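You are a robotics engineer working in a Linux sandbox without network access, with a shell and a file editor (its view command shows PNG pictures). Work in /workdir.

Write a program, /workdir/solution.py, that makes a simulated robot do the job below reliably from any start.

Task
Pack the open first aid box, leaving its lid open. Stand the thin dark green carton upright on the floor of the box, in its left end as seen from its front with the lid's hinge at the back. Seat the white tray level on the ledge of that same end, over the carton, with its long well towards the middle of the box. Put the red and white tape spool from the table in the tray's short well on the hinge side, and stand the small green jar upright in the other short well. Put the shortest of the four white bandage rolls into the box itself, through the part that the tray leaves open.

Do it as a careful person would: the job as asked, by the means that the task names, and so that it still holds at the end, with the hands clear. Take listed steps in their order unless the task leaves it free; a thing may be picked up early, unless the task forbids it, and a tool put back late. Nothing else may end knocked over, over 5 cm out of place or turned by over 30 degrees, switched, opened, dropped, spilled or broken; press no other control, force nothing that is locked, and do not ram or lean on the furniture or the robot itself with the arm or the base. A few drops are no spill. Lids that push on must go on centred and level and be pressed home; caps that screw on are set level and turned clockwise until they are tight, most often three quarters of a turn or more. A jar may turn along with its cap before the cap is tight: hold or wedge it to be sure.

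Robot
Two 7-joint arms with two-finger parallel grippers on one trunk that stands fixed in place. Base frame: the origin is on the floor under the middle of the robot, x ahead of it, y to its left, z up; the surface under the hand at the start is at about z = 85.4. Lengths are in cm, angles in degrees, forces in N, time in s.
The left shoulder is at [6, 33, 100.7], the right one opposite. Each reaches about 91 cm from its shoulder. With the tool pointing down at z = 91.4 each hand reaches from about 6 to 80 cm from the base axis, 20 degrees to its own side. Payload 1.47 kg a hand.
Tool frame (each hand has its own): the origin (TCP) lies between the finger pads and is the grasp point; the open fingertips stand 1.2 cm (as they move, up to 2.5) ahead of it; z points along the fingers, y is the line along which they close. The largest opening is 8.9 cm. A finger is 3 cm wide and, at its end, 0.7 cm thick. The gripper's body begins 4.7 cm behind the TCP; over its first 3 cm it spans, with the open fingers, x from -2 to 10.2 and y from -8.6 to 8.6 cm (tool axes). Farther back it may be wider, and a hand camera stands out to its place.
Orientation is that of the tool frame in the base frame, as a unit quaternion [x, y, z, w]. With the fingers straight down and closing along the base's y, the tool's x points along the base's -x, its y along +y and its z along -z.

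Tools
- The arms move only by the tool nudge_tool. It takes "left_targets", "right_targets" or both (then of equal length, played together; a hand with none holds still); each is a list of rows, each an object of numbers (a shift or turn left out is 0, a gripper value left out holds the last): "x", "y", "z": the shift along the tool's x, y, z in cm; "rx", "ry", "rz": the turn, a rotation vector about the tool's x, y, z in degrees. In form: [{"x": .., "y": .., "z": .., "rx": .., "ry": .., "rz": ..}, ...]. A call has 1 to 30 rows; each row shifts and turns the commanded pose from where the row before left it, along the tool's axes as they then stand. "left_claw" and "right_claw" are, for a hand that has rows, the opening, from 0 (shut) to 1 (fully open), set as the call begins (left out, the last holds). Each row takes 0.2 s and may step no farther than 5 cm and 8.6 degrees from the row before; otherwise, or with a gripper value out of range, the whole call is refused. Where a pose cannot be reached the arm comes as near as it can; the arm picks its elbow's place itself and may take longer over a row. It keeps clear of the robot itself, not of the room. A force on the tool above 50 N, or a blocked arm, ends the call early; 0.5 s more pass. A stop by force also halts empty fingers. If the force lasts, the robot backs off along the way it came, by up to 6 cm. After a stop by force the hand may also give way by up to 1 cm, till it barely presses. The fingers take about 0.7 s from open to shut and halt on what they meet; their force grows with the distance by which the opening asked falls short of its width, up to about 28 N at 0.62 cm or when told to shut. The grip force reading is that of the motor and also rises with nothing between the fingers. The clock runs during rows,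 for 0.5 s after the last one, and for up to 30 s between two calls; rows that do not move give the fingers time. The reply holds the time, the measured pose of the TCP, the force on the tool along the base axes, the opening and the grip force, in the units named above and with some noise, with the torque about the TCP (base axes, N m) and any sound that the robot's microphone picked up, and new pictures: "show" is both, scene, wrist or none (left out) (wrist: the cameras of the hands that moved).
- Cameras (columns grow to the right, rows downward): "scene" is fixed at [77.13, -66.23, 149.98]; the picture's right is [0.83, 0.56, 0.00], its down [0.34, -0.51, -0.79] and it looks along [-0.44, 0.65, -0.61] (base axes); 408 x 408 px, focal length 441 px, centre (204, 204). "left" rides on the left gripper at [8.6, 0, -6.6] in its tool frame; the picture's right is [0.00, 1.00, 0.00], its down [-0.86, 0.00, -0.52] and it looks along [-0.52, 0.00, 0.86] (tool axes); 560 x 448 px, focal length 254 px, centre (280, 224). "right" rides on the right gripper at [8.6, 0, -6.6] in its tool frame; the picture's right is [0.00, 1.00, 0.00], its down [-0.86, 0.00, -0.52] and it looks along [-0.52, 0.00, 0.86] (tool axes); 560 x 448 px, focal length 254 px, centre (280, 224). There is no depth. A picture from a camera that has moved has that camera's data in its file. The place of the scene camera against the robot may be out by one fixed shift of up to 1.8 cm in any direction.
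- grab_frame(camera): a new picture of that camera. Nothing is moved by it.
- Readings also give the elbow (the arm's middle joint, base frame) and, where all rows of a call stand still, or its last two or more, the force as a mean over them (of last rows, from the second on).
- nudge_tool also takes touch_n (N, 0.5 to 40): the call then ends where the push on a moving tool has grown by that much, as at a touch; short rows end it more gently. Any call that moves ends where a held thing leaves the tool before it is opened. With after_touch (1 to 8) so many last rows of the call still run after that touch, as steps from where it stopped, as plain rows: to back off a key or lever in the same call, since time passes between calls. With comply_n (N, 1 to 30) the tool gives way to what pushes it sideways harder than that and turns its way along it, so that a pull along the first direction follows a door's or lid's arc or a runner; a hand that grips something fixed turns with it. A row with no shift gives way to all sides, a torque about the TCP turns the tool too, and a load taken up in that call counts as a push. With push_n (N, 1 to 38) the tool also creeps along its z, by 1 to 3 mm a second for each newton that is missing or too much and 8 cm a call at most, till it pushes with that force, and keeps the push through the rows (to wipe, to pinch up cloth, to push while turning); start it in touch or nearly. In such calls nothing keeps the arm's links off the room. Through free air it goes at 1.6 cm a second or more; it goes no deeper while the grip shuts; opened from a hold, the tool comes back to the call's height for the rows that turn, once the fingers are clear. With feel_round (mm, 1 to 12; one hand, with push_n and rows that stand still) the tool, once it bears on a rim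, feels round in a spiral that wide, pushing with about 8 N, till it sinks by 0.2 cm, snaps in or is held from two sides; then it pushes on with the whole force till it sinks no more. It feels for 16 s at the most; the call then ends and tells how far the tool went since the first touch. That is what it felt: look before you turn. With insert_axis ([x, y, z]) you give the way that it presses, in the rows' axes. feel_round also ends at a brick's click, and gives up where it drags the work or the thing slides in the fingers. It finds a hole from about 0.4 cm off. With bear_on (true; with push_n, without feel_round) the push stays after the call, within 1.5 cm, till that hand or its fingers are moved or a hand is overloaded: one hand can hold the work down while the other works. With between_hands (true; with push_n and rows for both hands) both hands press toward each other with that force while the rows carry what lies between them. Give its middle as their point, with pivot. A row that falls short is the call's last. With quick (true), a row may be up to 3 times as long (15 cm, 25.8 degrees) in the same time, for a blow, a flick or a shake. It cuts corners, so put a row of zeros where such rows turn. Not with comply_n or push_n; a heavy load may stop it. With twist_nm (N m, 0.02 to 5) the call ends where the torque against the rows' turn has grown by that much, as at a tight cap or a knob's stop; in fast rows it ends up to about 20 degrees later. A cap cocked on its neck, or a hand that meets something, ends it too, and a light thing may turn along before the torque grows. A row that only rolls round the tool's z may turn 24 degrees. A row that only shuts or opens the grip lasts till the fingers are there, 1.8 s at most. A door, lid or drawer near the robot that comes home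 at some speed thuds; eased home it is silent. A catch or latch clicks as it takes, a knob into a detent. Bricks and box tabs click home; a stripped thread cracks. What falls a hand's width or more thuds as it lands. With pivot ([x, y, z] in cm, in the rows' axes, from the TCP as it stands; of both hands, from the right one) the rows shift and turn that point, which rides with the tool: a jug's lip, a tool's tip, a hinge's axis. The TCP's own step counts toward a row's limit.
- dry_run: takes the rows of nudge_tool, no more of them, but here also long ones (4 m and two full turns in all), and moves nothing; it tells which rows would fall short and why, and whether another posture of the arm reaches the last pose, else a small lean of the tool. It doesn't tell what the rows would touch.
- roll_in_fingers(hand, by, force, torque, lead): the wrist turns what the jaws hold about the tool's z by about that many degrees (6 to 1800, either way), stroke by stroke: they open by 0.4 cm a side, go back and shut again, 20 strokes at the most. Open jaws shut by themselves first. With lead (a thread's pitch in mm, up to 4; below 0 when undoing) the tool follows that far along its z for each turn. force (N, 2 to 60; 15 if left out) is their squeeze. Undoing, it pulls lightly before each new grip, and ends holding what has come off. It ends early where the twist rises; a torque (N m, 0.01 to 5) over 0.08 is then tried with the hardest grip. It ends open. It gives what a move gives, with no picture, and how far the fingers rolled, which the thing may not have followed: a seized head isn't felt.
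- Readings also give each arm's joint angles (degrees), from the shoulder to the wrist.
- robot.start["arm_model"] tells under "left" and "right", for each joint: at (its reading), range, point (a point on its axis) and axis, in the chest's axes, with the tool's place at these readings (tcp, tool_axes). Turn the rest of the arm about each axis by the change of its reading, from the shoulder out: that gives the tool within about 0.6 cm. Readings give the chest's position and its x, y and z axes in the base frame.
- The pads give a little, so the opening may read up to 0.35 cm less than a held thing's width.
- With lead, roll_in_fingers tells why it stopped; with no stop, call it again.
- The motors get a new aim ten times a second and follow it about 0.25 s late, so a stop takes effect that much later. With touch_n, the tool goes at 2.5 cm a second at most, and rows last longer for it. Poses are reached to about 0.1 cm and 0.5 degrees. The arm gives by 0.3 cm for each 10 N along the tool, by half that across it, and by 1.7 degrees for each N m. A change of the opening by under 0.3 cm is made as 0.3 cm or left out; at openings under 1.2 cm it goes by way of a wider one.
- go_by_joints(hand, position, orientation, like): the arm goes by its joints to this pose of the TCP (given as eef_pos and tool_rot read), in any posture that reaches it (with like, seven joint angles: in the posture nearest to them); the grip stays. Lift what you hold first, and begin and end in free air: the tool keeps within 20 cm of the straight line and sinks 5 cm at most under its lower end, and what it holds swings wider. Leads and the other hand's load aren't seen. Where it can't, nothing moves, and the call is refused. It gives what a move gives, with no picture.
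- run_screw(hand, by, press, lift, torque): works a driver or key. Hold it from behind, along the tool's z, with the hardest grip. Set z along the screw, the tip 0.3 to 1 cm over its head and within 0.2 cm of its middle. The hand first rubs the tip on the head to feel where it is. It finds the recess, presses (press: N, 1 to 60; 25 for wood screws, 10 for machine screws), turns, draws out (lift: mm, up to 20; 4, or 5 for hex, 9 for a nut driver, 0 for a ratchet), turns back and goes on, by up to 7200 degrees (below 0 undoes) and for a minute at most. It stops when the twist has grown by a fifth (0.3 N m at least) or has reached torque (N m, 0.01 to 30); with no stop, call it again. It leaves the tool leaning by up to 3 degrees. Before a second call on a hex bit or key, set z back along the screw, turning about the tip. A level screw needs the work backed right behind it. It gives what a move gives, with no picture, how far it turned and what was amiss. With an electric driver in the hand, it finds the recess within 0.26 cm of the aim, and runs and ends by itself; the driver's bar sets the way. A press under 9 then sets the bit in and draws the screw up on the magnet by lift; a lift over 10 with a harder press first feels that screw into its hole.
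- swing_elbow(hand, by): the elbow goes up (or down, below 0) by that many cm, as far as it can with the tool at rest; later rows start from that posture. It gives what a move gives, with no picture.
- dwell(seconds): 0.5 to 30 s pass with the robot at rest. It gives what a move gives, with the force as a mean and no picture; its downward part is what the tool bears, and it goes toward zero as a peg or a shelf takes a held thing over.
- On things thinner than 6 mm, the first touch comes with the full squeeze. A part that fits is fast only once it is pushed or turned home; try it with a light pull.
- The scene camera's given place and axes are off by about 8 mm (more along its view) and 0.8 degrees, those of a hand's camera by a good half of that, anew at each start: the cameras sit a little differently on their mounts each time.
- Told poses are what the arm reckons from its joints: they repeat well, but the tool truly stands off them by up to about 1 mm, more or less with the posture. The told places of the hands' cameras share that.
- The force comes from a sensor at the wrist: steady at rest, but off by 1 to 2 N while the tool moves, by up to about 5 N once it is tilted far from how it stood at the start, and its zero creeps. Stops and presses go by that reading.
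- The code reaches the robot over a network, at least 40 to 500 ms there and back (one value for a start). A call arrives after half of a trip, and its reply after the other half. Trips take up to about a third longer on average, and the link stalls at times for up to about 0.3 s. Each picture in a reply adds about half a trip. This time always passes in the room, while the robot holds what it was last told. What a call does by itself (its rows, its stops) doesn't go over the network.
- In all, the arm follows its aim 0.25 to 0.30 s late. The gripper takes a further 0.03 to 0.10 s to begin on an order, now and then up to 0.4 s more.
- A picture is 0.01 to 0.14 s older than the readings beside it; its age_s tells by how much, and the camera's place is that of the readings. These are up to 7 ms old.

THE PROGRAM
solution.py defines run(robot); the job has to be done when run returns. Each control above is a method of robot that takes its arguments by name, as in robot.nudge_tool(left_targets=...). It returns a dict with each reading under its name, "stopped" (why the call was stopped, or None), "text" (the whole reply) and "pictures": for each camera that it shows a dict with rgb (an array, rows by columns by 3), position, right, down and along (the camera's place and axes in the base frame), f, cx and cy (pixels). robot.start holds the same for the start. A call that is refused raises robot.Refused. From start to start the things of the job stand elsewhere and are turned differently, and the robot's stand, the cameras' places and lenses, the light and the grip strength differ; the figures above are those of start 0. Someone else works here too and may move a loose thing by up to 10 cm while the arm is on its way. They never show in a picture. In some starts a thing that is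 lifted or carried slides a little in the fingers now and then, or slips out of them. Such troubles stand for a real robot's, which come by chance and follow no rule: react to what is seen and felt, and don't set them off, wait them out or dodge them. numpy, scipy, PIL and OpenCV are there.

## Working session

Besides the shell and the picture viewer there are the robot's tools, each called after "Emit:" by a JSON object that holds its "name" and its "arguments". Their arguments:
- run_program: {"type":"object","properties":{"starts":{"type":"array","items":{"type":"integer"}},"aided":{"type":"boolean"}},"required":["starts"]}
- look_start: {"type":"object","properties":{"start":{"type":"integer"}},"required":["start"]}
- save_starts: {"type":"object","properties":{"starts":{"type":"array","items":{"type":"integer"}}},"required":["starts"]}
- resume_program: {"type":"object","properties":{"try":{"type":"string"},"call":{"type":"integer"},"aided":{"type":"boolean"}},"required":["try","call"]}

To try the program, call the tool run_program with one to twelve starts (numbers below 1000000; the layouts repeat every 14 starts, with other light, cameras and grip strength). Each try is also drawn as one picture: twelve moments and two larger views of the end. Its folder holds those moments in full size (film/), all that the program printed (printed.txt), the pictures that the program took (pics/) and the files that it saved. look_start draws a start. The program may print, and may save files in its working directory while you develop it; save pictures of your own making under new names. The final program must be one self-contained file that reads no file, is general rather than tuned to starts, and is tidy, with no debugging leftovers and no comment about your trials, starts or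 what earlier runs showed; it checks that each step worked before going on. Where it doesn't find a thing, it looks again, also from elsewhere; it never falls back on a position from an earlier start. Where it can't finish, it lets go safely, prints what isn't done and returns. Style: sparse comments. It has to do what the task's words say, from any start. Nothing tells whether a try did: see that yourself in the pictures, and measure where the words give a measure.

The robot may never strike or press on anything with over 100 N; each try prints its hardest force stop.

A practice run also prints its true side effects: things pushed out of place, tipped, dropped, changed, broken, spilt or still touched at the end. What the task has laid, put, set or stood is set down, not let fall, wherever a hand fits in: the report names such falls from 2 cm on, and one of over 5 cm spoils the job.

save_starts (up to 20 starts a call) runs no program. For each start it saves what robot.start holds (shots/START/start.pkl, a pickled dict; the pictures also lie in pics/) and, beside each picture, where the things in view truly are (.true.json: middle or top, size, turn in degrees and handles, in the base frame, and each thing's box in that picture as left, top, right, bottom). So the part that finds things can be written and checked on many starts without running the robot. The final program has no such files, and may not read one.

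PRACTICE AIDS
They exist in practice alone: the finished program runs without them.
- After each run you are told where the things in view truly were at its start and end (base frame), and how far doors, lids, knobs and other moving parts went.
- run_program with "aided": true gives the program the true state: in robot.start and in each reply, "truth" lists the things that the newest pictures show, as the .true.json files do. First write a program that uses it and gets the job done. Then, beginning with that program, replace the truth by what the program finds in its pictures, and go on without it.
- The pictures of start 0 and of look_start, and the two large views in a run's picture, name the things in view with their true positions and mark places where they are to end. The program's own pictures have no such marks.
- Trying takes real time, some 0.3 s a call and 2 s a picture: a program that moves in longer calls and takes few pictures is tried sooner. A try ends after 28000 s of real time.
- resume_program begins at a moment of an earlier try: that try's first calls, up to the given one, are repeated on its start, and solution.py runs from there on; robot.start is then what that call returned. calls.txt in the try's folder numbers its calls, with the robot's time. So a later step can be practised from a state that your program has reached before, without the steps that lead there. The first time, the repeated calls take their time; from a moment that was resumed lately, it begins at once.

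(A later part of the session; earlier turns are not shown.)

View /workdir/dev/v/a.png

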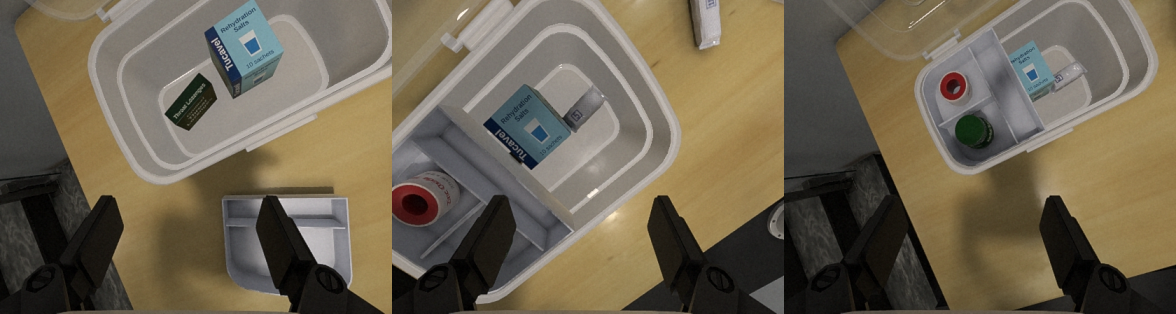

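Emit:
{"name": "run_program", "arguments": {"starts": [117,118,2003,3105,4211,5317,6424,7530,8641,9750,10861,11974]}}

```text
start 117: the program ran to its end; ended at 304 s after 144 calls; force stops 0; side effects: none; picture: runs/028_start117/film.png
truly, at the start (base frame, cm): dark green carton middle [42.0, 10.7, 89.1], turned 13.0 degrees; left end of the first aid box top [62.5, 1.3, 86.3], turned -93.0 degrees; white tray middle [34.0, -7.9, 87.5], turned -43.0 degrees; first aid box ledge top [62.5, 1.4, 95.2], turned -93.0 degrees; tape spool middle [52.3, -30.3, 87.3], turned -73.0 degrees; tray's back well top [35.3, -4.2, 86.3], turned -43.0 degrees; green balm jar middle [41.1, -21.7, 88.5], turned -93.0 degrees; tray's front well top [30.5, -9.3, 86.3], turned -43.0 degrees; short bandage roll middle [66.2, -30.3, 87.2]; first aid box middle [62.4, -4.9, 92.2], turned -93.0 degrees; balm jar lid middle [41.1, -21.7, 90.7], turned -93.0 degrees; white tape cover middle [52.3, -30.3, 87.3], turned -73.0 degrees; bandage roll middle [61.5, -33.4, 87.2]; gauze packet middle [59.3, -42.5, 86.5]; light blue carton middle [64.4, -7.3, 89.6], turned -92.0 degrees
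truly, at the end (base frame, cm): dark green carton middle [62.5, 1.3, 89.4], turned -3.0 degrees; left end of the first aid box top [62.5, 1.3, 86.3], turned -93.0 degrees; white tray middle [62.5, 1.4, 96.7], turned -93.0 degrees; first aid box ledge top [62.5, 1.4, 95.2], turned -93.0 degrees; tape spool middle [66.3, 2.8, 96.8], turned -77.0 degrees; tray's back well top [66.1, 2.8, 95.5], turned -93.0 degrees; green balm jar middle [59.3, 3.2, 98.0], turned -112.0 degrees; tray's front well top [59.1, 3.2, 95.5], turned -93.0 degrees; short bandage roll middle [61.4, -13.3, 87.5]; first aid box middle [62.5, -4.9, 92.2], turned -93.0 degrees; gauze packet middle [59.3, -42.5, 86.5]; bandage roll middle [61.2, -33.3, 87.2]
truly, parts that move: red latch turns from 0 (shut) to 80 (open) degrees: -20 at the start, -20 to -20 on the way, -20 at the end; first aid box lid turns from 0 (shut) to 115 (open) degrees: 115 at the start, 115 to 115 on the way, 115 at the end; red carrying handle turns from 0 (shut) to 90 (open) degrees: 0 at the start, 0 to 0.1 on the way, 0.1 at the end
tray: the fingers met something on the way down
The box is packed.

start 118: the program ran to its end; ended at 592 s after 302 calls; force stops 0; side effects: none; picture: runs/028_start118/film.png
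truly, at the start (base frame, cm): dark green carton middle [37.7, 18.4, 87.2], turned 1.0 degrees; left end of the first aid box top [59.9, 8.0, 84.4], turned -90.0 degrees; white tray middle [38.1, 5.0, 85.6], turned 177.0 degrees; first aid box ledge top [59.9, 8.1, 93.3], turned -90.0 degrees; tape spool middle [51.5, -24.2, 85.4], turned -70.0 degrees; tray's back well top [39.5, 1.4, 84.4], turned 177.0 degrees; green balm jar middle [39.9, -16.2, 86.6], turned -90.0 degrees; tray's front well top [39.9, 8.4, 84.4], turned 177.0 degrees; short bandage roll middle [65.4, -23.4, 85.3]; first aid box middle [60.2, 1.8, 90.4], turned -90.0 degrees; balm jar lid middle [39.9, -16.2, 88.8], turned -90.0 degrees; white tape cover middle [51.5, -24.2, 85.4], turned -70.0 degrees; red latch middle [76.1, 1.8, 112.3], turned to -20.0 degrees (shut 0.0, open 80.0)
truly, at the end (base frame, cm): dark green carton middle [59.9, 8.1, 87.5], turned -20.0 degrees; white tray middle [60.0, 7.9, 94.8], turned -90.0 degrees; first aid box ledge top [59.9, 8.1, 93.3], turned -90.0 degrees; tape spool middle [63.6, 9.4, 94.9], turned -89.0 degrees; tray's back well top [63.5, 9.5, 93.6], turned -90.0 degrees; green balm jar middle [56.5, 9.6, 96.1], turned -76.0 degrees; tray's front well top [56.5, 9.5, 93.6], turned -90.0 degrees; short bandage roll middle [59.7, -6.7, 85.7]; first aid box middle [60.2, 1.8, 90.4], turned -90.0 degrees; gauze packet middle [59.2, -35.9, 84.6]; balm jar lid middle [56.5, 9.6, 98.3], turned -76.0 degrees; bandage roll middle [60.5, -27.0, 85.3]
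truly, parts that move: red latch turns from 0 (shut) to 80 (open) degrees: -20 at the start, -20 to -20 on the way, -20 at the end; first aid box lid turns from 0 (shut) to 115 (open) degrees: 115 at the start, 115 to 115 on the way, 115 at the end; red carrying handle turns from 0 (shut) to 90 (open) degrees: 0 at the start, 0 to 0.1 on the way, 0.1 at the end
tray: it slipped out of the fingers
tray: it slipped out of the fingers
tray: the fingers met something on the way down
tray: it slipped out of the fingers
jar: it slipped out of the fingers
jar: it slipped out of the fingers
jar: the fingers met something on the way down
jar: it slipped out of the fingers
The box is packed.

start 2003: the program ran to its end; ended at 315 s after 133 calls; force stops 0; side effects: none; picture: runs/028_start2003/film.png
truly, at the start (base frame, cm): dark green carton middle [39.3, 18.2, 88.0], turned 1.0 degrees; left end of the first aid box top [60.4, 6.8, 85.2], turned -95.0 degrees; white tray middle [31.9, 6.7, 86.5], turned 94.0 degrees; first aid box ledge top [60.4, 6.9, 94.2], turned -95.0 degrees; tape spool middle [49.2, -24.5, 86.3], turned -75.0 degrees; tray's back well top [28.5, 4.9, 85.2], turned 94.0 degrees; green balm jar middle [38.4, -15.6, 87.4], turned -95.0 degrees; tray's front well top [35.5, 5.3, 85.2], turned 94.0 degrees; short bandage roll middle [63.2, -24.9, 86.2]; first aid box middle [60.2, 0.6, 91.2], turned -95.0 degrees; balm jar lid middle [38.4, -15.6, 89.6], turned -95.0 degrees
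truly, at the end (base frame, cm): dark green carton middle [60.4, 6.8, 88.3], turned -25.0 degrees; left end of the first aid box top [60.4, 6.8, 85.2], turned -95.0 degrees; white tray middle [60.4, 6.7, 95.7], turned -95.0 degrees; first aid box ledge top [60.4, 6.9, 94.2], turned -95.0 degrees; tape spool middle [64.1, 8.0, 95.8], turned -93.0 degrees; tray's back well top [64.0, 8.0, 94.4], turned -95.0 degrees; green balm jar middle [57.0, 8.7, 96.9], turned -84.0 degrees; tray's front well top [57.0, 8.6, 94.4], turned -95.0 degrees; short bandage roll middle [59.1, -7.8, 86.5]; first aid box middle [60.2, 0.6, 91.2], turned -95.0 degrees; gauze packet middle [55.9, -36.9, 85.4]; bandage roll middle [57.9, -27.8, 86.2]; balm jar lid middle [57.0, 8.7, 99.1], turned -84.0 degrees
truly, parts that move: red latch turns from 0 (shut) to 80 (open) degrees: -20 at the start, -20 to -20 on the way, -20 at the end; first aid box lid turns from 0 (shut) to 115 (open) degrees: 115 at the start, 115 to 115 on the way, 115 at the end; red carrying handle turns from 0 (shut) to 90 (open) degrees: 0 at the start, 0 to 0.1 on the way, 0.1 at the end
The box is packed.

start 3105: the program ran to its end; ended at 385 s after 161 calls; force stops 0; side effects: none; picture: runs/028_start3105/film.png
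truly, at the start (base frame, cm): dark green carton middle [34.1, 19.6, 89.0], turned -127.0 degrees; left end of the first aid box top [57.0, 9.1, 86.2], turned -87.0 degrees; white tray middle [36.9, 6.2, 87.4], turned -157.0 degrees; first aid box ledge top [57.0, 9.2, 95.1], turned -87.0 degrees; tape spool middle [50.3, -23.5, 87.2], turned -67.0 degrees; tray's back well top [39.8, 3.6, 86.2], turned -157.0 degrees; green balm jar middle [38.3, -16.1, 88.4], turned -87.0 degrees; tray's front well top [37.1, 10.0, 86.2], turned -157.0 degrees; short bandage roll middle [64.2, -22.0, 87.1]; first aid box middle [57.7, 2.9, 92.2], turned -87.0 degrees; balm jar lid middle [38.3, -16.1, 90.6], turned -87.0 degrees; white tape cover middle [50.3, -23.5, 87.2], turned -67.0 degrees; red latch middle [73.5, 3.7, 114.1], turned to -20.0 degrees (shut 0.0, open 80.0); first aid box lid middle [72.9, 3.7, 105.1], turned to 115.0 degrees (shut 0.0, open 115.0); light blue carton middle [59.9, 0.8, 89.5], turned -86.0 degrees
truly, at the end (base frame, cm): dark green carton middle [57.2, 9.0, 89.3], turned -157.0 degrees; left end of the first aid box top [57.0, 9.1, 86.2], turned -87.0 degrees; white tray middle [57.0, 9.0, 96.6], turned -87.0 degrees; first aid box ledge top [57.0, 9.2, 95.1], turned -87.0 degrees; tape spool middle [60.6, 10.8, 96.7], turned -78.0 degrees; tray's back well top [60.4, 10.8, 95.4], turned -87.0 degrees; green balm jar middle [53.6, 10.4, 97.9], turned 177.0 degrees; tray's front well top [53.4, 10.4, 95.4], turned -87.0 degrees; short bandage roll middle [57.7, -5.5, 87.5]; first aid box middle [57.7, 2.9, 92.2], turned -87.0 degrees; gauze packet middle [58.6, -34.8, 86.4]; balm jar lid middle [53.6, 10.4, 100.1], turned 177.0 degrees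; bandage roll middle [59.4, -25.7, 87.1]; white tape cover middle [60.6, 10.8, 96.7], turned -78.0 degrees
truly, parts that move: red latch turns from 0 (shut) to 80 (open) degrees: -20 at the start, -20 to -20 on the way, -20 at the end; first aid box lid turns from 0 (shut) to 115 (open) degrees: 115 at the start, 115 to 115 on the way, 115 at the end; red carrying handle turns from 0 (shut) to 90 (open) degrees: 0 at the start, 0 to 0.1 on the way, 0.1 at the end
jar: it slipped out of the fingers
The box is packed.

start 4211: the program ran to its end; ended at 279 s after 130 calls; force stops 0; side effects: none; picture: runs/028_start4211/film.png
truly, at the start (base frame, cm): dark green carton middle [34.1, 19.6, 88.1], turned -127.0 degrees; left end of the first aid box top [57.0, 9.1, 85.3], turned -87.0 degrees; white tray middle [36.9, 6.2, 86.6], turned -157.0 degrees; first aid box ledge top [57.0, 9.2, 94.3], turned -87.0 degrees; tape spool middle [50.3, -23.5, 86.4], turned -67.0 degrees; tray's back well top [39.8, 3.6, 85.3], turned -157.0 degrees; green balm jar middle [38.3, -16.1, 87.5], turned -87.0 degrees; tray's front well top [37.1, 10.0, 85.3], turned -157.0 degrees; short bandage roll middle [64.2, -22.0, 86.3]; first aid box middle [57.7, 2.9, 91.3], turned -87.0 degrees; balm jar lid middle [38.3, -16.1, 89.7], turned -87.0 degrees
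truly, at the end (base frame, cm): dark green carton middle [57.0, 9.1, 88.4], turned 163.0 degrees; white tray middle [57.1, 9.0, 95.8], turned -87.0 degrees; first aid box ledge top [57.0, 9.2, 94.3], turned -87.0 degrees; tape spool middle [60.7, 10.8, 95.9], turned -80.0 degrees; tray's back well top [60.5, 10.8, 94.5], turned -87.0 degrees; green balm jar middle [53.6, 10.4, 97.0], turned -114.0 degrees; tray's front well top [53.5, 10.4, 94.5], turned -87.0 degrees; short bandage roll middle [57.6, -5.6, 86.6]; first aid box middle [57.7, 2.9, 91.3], turned -87.0 degrees; gauze packet middle [58.6, -34.8, 85.5]; balm jar lid middle [53.6, 10.4, 99.2], turned -114.0 degrees; bandage roll middle [59.6, -25.5, 86.3]; white tape cover middle [60.7, 10.8, 95.9], turned -80.0 degrees
truly, parts that move: red latch turns from 0 (shut) to 80 (open) degrees: -20 at the start, -20 to -20 on the way, -20 at the end; first aid box lid turns from 0 (shut) to 115 (open) degrees: 115 at the start, 115 to 115 on the way, 115 at the end; red carrying handle turns from 0 (shut) to 90 (open) degrees: 0 at the start, 0 to 0.1 on the way, 0.1 at the end
The box is packed.

start 5317: the program ran to its end; ended at 286 s after 129 calls; force stops 0; side effects: none; picture: runs/028_start5317/film.png
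truly, at the start (base frame, cm): dark green carton middle [34.1, 19.6, 88.9], turned -127.0 degrees; left end of the first aid box top [57.0, 9.1, 86.1], turned -87.0 degrees; white tray middle [36.9, 6.2, 87.4], turned -157.0 degrees; first aid box ledge top [57.0, 9.2, 95.0], turned -87.0 degrees; tape spool middle [50.3, -23.5, 87.2], turned -67.0 degrees; tray's back well top [39.8, 3.6, 86.1], turned -157.0 degrees; green balm jar middle [38.3, -16.1, 88.3], turned -87.0 degrees; tray's front well top [37.0, 10.0, 86.1], turned -157.0 degrees; short bandage roll middle [64.2, -22.0, 87.1]; first aid box middle [57.7, 2.9, 92.1], turned -87.0 degrees; balm jar lid middle [38.3, -16.1, 90.5], turned -87.0 degrees; white tape cover middle [50.3, -23.5, 87.2], turned -67.0 degrees; red latch middle [73.5, 3.7, 114.0], turned to -20.0 degrees (shut 0.0, open 80.0); first aid box lid middle [72.9, 3.7, 105.1], turned to 115.0 degrees (shut 0.0, open 115.0)
truly, at the end (base frame, cm): dark green carton middle [57.1, 9.1, 89.2], turned -157.0 degrees; left end of the first aid box top [57.0, 9.1, 86.1], turned -87.0 degrees; white tray middle [57.1, 9.1, 96.6], turned -87.0 degrees; first aid box ledge top [57.0, 9.2, 95.0], turned -87.0 degrees; tape spool middle [60.7, 10.9, 96.7], turned -82.0 degrees; tray's back well top [60.5, 10.9, 95.3], turned -87.0 degrees; green balm jar middle [53.5, 10.6, 97.8], turned -115.0 degrees; tray's front well top [53.5, 10.5, 95.3], turned -87.0 degrees; short bandage roll middle [57.6, -5.5, 87.4]; first aid box middle [57.7, 2.9, 92.1], turned -87.0 degrees; gauze packet middle [58.7, -34.8, 86.3]; balm jar lid middle [53.5, 10.6, 100.0], turned -115.0 degrees; bandage roll middle [59.6, -25.4, 87.0]; white tape cover middle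 [60.7, 10.9, 96.7], turned -82.0 degrees
truly, parts that move: red latch turns from 0 (shut) to 80 (open) degrees: -20 at the start, -20 to -20 on the way, -20 at the end; first aid box lid turns from 0 (shut) to 115 (open) degrees: 115 at the start, 115 to 115 on the way, 115 at the end; red carrying handle turns from 0 (shut) to 90 (open) degrees: 0 at the start, 0 to 0.1 on the way, 0.1 at the end
The box is packed.

start 6424: the program ran to its end; ended at 354 s after 165 calls; force stops 0; side effects: none; picture: runs/028_start6424/film.png
truly, at the start (base frame, cm): dark green carton middle [45.9, 11.4, 87.9], turned -96.0 degrees; left end of the first aid box top [63.8, -0.2, 85.1], turned -96.0 degrees; white tray middle [40.1, -9.0, 86.3], turned -171.0 degrees; first aid box ledge top [63.8, -0.1, 94.0], turned -96.0 degrees; tape spool middle [52.2, -31.4, 86.1], turned -76.0 degrees; tray's back well top [42.2, -12.2, 85.1], turned -171.0 degrees; green balm jar middle [41.5, -22.3, 87.3], turned -96.0 degrees; tray's front well top [41.2, -5.2, 85.1], turned -171.0 degrees; short bandage roll middle [66.2, -32.0, 86.0]; first aid box middle [63.5, -6.4, 91.1], turned -96.0 degrees; balm jar lid middle [41.5, -22.3, 89.5], turned -96.0 degrees; light blue carton middle [65.4, -8.9, 88.4], turned -95.0 degrees; red latch middle [79.3, -8.0, 113.0], turned to -20.0 degrees (shut 0.0, open 80.0)
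truly, at the end (base frame, cm): dark green carton middle [64.0, -0.2, 88.2], turned -145.0 degrees; left end of the first aid box top [63.8, -0.2, 85.1], turned -96.0 degrees; white tray middle [63.8, -0.3, 95.5], turned -96.0 degrees; first aid box ledge top [63.8, -0.1, 94.0], turned -96.0 degrees; tape spool middle [67.6, 1.0, 95.6], turned -82.0 degrees; tray's back well top [67.5, 1.0, 94.3], turned -96.0 degrees; green balm jar middle [60.6, 1.7, 96.8], turned -114.0 degrees; tray's front well top [60.5, 1.7, 94.3], turned -96.0 degrees; short bandage roll middle [62.1, -14.8, 86.4]; first aid box middle [63.5, -6.4, 91.1], turned -96.0 degrees; gauze packet middle [58.7, -43.8, 85.3]; bandage roll middle [60.9, -35.1, 86.0]
truly, parts that move: red latch turns from 0 (shut) to 80 (open) degrees: -20 at the start, -20 to -20 on the way, -20 at the end; first aid box lid turns from 0 (shut) to 115 (open) degrees: 115 at the start, 115 to 115 on the way, 115 at the end; red carrying handle turns from 0 (shut) to 90 (open) degrees: 0 at the start, 0 to 0.1 on the way, 0.1 at the end
tray: it slipped out of the fingers
tray: it is no longer where it was seen
The box is packed.

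start 7530: the program ran to its end; ended at 296 s after 145 calls; force stops 0; side effects: none; picture: runs/028_start7530/film.png
truly, at the start (base frame, cm): dark green carton middle [45.9, 11.4, 87.6], turned -96.0 degrees; left end of the first aid box top [63.8, -0.2, 84.8], turned -96.0 degrees; white tray middle [40.1, -9.0, 86.0], turned -171.0 degrees; first aid box ledge top [63.8, -0.1, 93.7], turned -96.0 degrees; tape spool middle [52.2, -31.4, 85.8], turned -76.0 degrees; tray's back well top [42.2, -12.2, 84.8], turned -171.0 degrees; green balm jar middle [41.5, -22.3, 87.0], turned -96.0 degrees; tray's front well top [41.2, -5.2, 84.8], turned -171.0 degrees; short bandage roll middle [66.2, -32.0, 85.7]; first aid box middle [63.5, -6.4, 90.8], turned -96.0 degrees; balm jar lid middle [41.5, -22.3, 89.2], turned -96.0 degrees; white tape cover middle [52.2, -31.4, 85.8], turned -76.0 degrees
truly, at the end (base frame, cm): dark green carton middle [63.9, -0.2, 87.9], turned -146.0 degrees; left end of the first aid box top [63.8, -0.2, 84.8], turned -96.0 degrees; white tray middle [63.9, -0.3, 95.2], turned -96.0 degrees; first aid box ledge top [63.8, -0.1, 93.7], turned -96.0 degrees; tape spool middle [67.7, 0.8, 95.3], turned -83.0 degrees; tray's back well top [67.5, 0.9, 94.0], turned -96.0 degrees; green balm jar middle [60.5, 1.6, 96.5], turned -118.0 degrees; tray's front well top [60.6, 1.6, 94.0], turned -96.0 degrees; short bandage roll middle [62.3, -14.8, 86.1]; first aid box middle [63.5, -6.4, 90.8], turned -96.0 degrees; gauze packet middle [58.7, -43.8, 85.0]; bandage roll middle [61.2, -34.8, 85.7]
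truly, parts that move: first aid box lid turns from 0 (shut) to 115 (open) degrees: 115 at the start, 115 to 115 on the way, 115 at the end; red carrying handle turns from 0 (shut) to 90 (open) degrees: 0 at the start, 0 to 0.1 on the way, 0.1 at the end
tray: the fingers met something on the way down
The box is packed.

start 8641: the program ran to its end; ended at 298 s after 133 calls; force stops 0; side effects: none; picture: runs/028_start8641/film.png
truly, at the start (base frame, cm): dark green carton middle [37.5, 9.2, 87.4], turned -62.0 degrees; left end of the first aid box top [57.5, -0.6, 84.6], turned -95.0 degrees; white tray middle [31.1, -7.6, 85.8], turned 36.0 degrees; first aid box ledge top [57.5, -0.5, 93.5], turned -95.0 degrees; tape spool middle [46.2, -31.8, 85.6], turned -75.0 degrees; tray's back well top [27.7, -5.7, 84.6], turned 36.0 degrees; green balm jar middle [35.3, -22.8, 86.8], turned -95.0 degrees; tray's front well top [31.8, -11.4, 84.6], turned 36.0 degrees; short bandage roll middle [60.1, -32.3, 85.5]; first aid box middle [57.2, -6.8, 90.5], turned -95.0 degrees; balm jar lid middle [35.3, -22.8, 89.0], turned -95.0 degrees; red latch middle [73.0, -8.2, 112.4], turned to -20.0 degrees (shut 0.0, open 80.0); white tape cover middle [46.2, -31.8, 85.6], turned -75.0 degrees; first aid box lid middle [72.4, -8.2, 103.5], turned to 115.0 degrees (shut 0.0, open 115.0); red carrying handle middle [72.5, -8.2, 100.7], turned to 0.0 degrees (shut 0.0, open 90.0); light blue carton middle [59.1, -9.2, 87.9], turned -94.0 degrees
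truly, at the end (base frame, cm): dark green carton middle [57.5, -0.7, 87.7], turned -165.0 degrees; left end of the first aid box top [57.5, -0.6, 84.6], turned -95.0 degrees; white tray middle [57.5, -0.6, 95.0], turned -95.0 degrees; first aid box ledge top [57.5, -0.5, 93.5], turned -95.0 degrees; tape spool middle [61.4, 0.6, 95.1], turned -81.0 degrees; tray's back well top [61.1, 0.7, 93.8], turned -95.0 degrees; green balm jar middle [54.3, 1.4, 96.3], turned 168.0 degrees; tray's front well top [54.1, 1.4, 93.8], turned -95.0 degrees; short bandage roll middle [55.8, -15.1, 85.8]; first aid box middle [57.2, -6.8, 90.5], turned -95.0 degrees; gauze packet middle [52.7, -44.2, 84.8]; bandage roll middle [54.9, -35.2, 85.5]
truly, parts that move: red latch turns from 0 (shut) to 80 (open) degrees: -20 at the start, -20 to -20 on the way, -20 at the end; first aid box lid turns from 0 (shut) to 115 (open) degrees: 115 at the start, 115 to 115 on the way, 115 at the end; red carrying handle turns from 0 (shut) to 90 (open) degrees: 0 at the start, 0 to 0.1 on the way, 0.1 at the end
The box is packed.

start 9750: the program ran to its end; ended at 300 s after 131 calls; force stops 0; side effects: none; picture: runs/028_start9750/film.png
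truly, at the start (base frame, cm): dark green carton middle [37.7, 18.4, 87.9], turned 1.0 degrees; left end of the first aid box top [59.9, 8.0, 85.1], turned -90.0 degrees; white tray middle [38.1, 5.0, 86.4], turned 177.0 degrees; first aid box ledge top [59.9, 8.1, 94.1], turned -90.0 degrees; tape spool middle [51.5, -24.2, 86.2], turned -70.0 degrees; tray's back well top [39.5, 1.4, 85.1], turned 177.0 degrees; green balm jar middle [39.9, -16.2, 87.3], turned -90.0 degrees; tray's front well top [39.9, 8.4, 85.1], turned 177.0 degrees; short bandage roll middle [65.4, -23.4, 86.1]; first aid box middle [60.2, 1.8, 91.1], turned -90.0 degrees; balm jar lid middle [39.9, -16.2, 89.5], turned -90.0 degrees; white tape cover middle [51.5, -24.2, 86.2], turned -70.0 degrees
truly, at the end (base frame, cm): dark green carton middle [60.0, 8.0, 88.2], turned 20.0 degrees; left end of the first aid box top [59.9, 8.0, 85.1], turned -90.0 degrees; white tray middle [60.0, 7.8, 95.6], turned -90.0 degrees; first aid box ledge top [59.9, 8.1, 94.1], turned -90.0 degrees; tape spool middle [63.5, 9.5, 95.7], turned -76.0 degrees; tray's back well top [63.5, 9.4, 94.3], turned -90.0 degrees; green balm jar middle [56.5, 9.4, 96.8], turned -150.0 degrees; tray's front well top [56.5, 9.4, 94.3], turned -90.0 degrees; short bandage roll middle [59.7, -6.7, 86.4]; first aid box middle [60.2, 1.8, 91.1], turned -90.0 degrees; gauze packet middle [59.2, -35.9, 85.3]; balm jar lid middle [56.5, 9.4, 99.0], turned -150.0 degrees; bandage roll middle [60.7, -27.1, 86.1]
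truly, parts that move: red latch turns from 0 (shut) to 80 (open) degrees: -20 at the start, -20 to -20 on the way, -20 at the end; first aid box lid turns from 0 (shut) to 115 (open) degrees: 115 at the start, 115 to 115 on the way, 115 at the end; red carrying handle turns from 0 (shut) to 90 (open) degrees: 0 at the start, 0 to 0.1 on the way, 0.1 at the end
The box is packed.

start 10861: the program ran to its end; ended at 284 s after 130 calls; force stops 0; side effects: none; picture: runs/028_start10861/film.png
truly, at the start (base frame, cm): dark green carton middle [34.1, 19.6, 87.8], turned -127.0 degrees; left end of the first aid box top [57.0, 9.1, 85.0], turned -87.0 degrees; white tray middle [36.9, 6.2, 86.2], turned -157.0 degrees; first aid box ledge top [57.0, 9.2, 93.9], turned -87.0 degrees; tape spool middle [50.3, -23.5, 86.0], turned -67.0 degrees; tray's back well top [39.8, 3.6, 85.0], turned -157.0 degrees; green balm jar middle [38.3, -16.1, 87.2], turned -87.0 degrees; tray's front well top [37.1, 10.0, 85.0], turned -157.0 degrees; short bandage roll middle [64.2, -22.0, 85.9]; first aid box middle [57.7, 2.9, 91.0], turned -87.0 degrees; balm jar lid middle [38.3, -16.1, 89.4], turned -87.0 degrees; red latch middle [73.5, 3.7, 112.9], turned to -20.0 degrees (shut 0.0, open 80.0); white tape cover middle [50.3, -23.5, 86.0], turned -67.0 degrees; first aid box lid middle [72.9, 3.7, 103.9], turned to 115.0 degrees (shut 0.0, open 115.0); light blue carton middle [59.9, 0.8, 88.3], turned -86.0 degrees; red carrying handle middle [73.0, 3.7, 101.2], turned to 0.0 degrees (shut 0.0, open 90.0)
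truly, at the end (base frame, cm): dark green carton middle [57.1, 9.1, 88.1], turned -157.0 degrees; left end of the first aid box top [57.0, 9.1, 85.0], turned -87.0 degrees; white tray middle [57.0, 9.1, 95.4], turned -87.0 degrees; first aid box ledge top [57.0, 9.2, 93.9], turned -87.0 degrees; tape spool middle [60.6, 11.0, 95.5], turned -84.0 degrees; tray's back well top [60.4, 10.9, 94.2], turned -87.0 degrees; green balm jar middle [53.5, 10.7, 96.7], turned -118.0 degrees; tray's front well top [53.4, 10.6, 94.2], turned -87.0 degrees; short bandage roll middle [57.5, -5.6, 86.3]; first aid box middle [57.7, 2.9, 91.0], turned -87.0 degrees; balm jar lid middle [53.5, 10.7, 98.9], turned -118.0 degrees; gauze packet middle [58.6, -34.8, 85.2]; bandage roll middle [59.6, -25.9, 85.9]; white tape cover middle [60.6, 11.0, 95.5], turned -84.0 degrees
truly, parts that move: red latch turns from 0 (shut) to 80 (open) degrees: -20 at the start, -20 to -20 on the way, -20 at the end; first aid box lid turns from 0 (shut) to 115 (open) degrees: 115 at the start, 115 to 115 on the way, 115 at the end; red carrying handle turns from 0 (shut) to 90 (open) degrees: 0 at the start, 0 to 0.1 on the way, 0.1 at the end
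The box is packed.

start 11974: the program ran to its end; ended at 352 s after 140 calls; force stops 0; side effects: none; picture: runs/028_start11974/film.png
truly, at the start (base frame, cm): dark green carton middle [34.1, 20.1, 87.7], turned -83.0 degrees; left end of the first aid box top [54.1, 12.6, 84.9], turned -83.0 degrees; white tray middle [28.1, 5.9, 86.2], turned 44.0 degrees; first aid box ledge top [54.1, 12.7, 93.9], turned -83.0 degrees; tape spool middle [49.4, -20.3, 86.0], turned -63.0 degrees; tray's back well top [24.5, 7.3, 84.9], turned 44.0 degrees; green balm jar middle [37.0, -13.8, 87.1], turned -83.0 degrees; tray's front well top [29.4, 2.2, 84.9], turned 44.0 degrees; short bandage roll middle [63.2, -18.0, 85.9]; first aid box middle [55.1, 6.5, 90.9], turned -83.0 degrees; balm jar lid middle [37.0, -13.8, 89.3], turned -83.0 degrees; red latch middle [70.8, 8.3, 112.8], turned to -20.0 degrees (shut 0.0, open 80.0); white tape cover middle [49.4, -20.3, 86.0], turned -63.0 degrees; first aid box lid middle [70.2, 8.2, 103.9], turned to 115.0 degrees (shut 0.0, open 115.0); red carrying handle middle [70.4, 8.2, 101.1], turned to 0.0 degrees (shut 0.0, open 90.0); light blue carton middle [57.5, 4.5, 88.2], turned -82.0 degrees
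truly, at the end (base frame, cm): dark green carton middle [54.1, 12.5, 88.0], turned 166.0 degrees; white tray middle [54.2, 12.5, 95.4], turned -84.0 degrees; first aid box ledge top [54.1, 12.7, 93.9], turned -83.0 degrees; tape spool middle [57.6, 14.6, 95.5], turned 34.0 degrees; tray's back well top [57.5, 14.5, 94.1], turned -84.0 degrees; green balm jar middle [50.6, 13.8, 96.6], turned -15.0 degrees; tray's front well top [50.5, 13.8, 94.1], turned -84.0 degrees; short bandage roll middle [52.9, -1.3, 86.2]; first aid box middle [55.1, 6.5, 90.9], turned -83.0 degrees; balm jar lid middle [50.6, 13.8, 98.8], turned -15.0 degrees; gauze packet middle [58.4, -31.1, 85.1]; white tape cover middle [57.6, 14.6, 95.5], turned 34.0 degrees; bandage roll middle [58.7, -22.0, 85.8]
truly, parts that move: red latch turns from 0 (shut) to 80 (open) degrees: -20 at the start, -20 to -20 on the way, -20 at the end; first aid box lid turns from 0 (shut) to 115 (open) degrees: 115 at the start, 115 to 115 on the way, 115 at the end; red carrying handle turns from 0 (shut) to 90 (open) degrees: 0 at the start, 0 to 0.1 on the way, 0.1 at the end
The box is packed.
```

```bash
cd /workdir && python3 -c "import ast;ast.parse(open('solution.py').read());print('ok')" && wc -l solution.py && ls dev/old27 && (cmp solution.py dev/old27/solution.py && echo same); grep -nE "open\(|truth|imwrite|\.save\(|pickle" solution.py | head
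```

```text
ok
1504 solution.py
p1_geom.py
p2_vision.py
p3_arm.py
p4_job.py
solution.py
same
```

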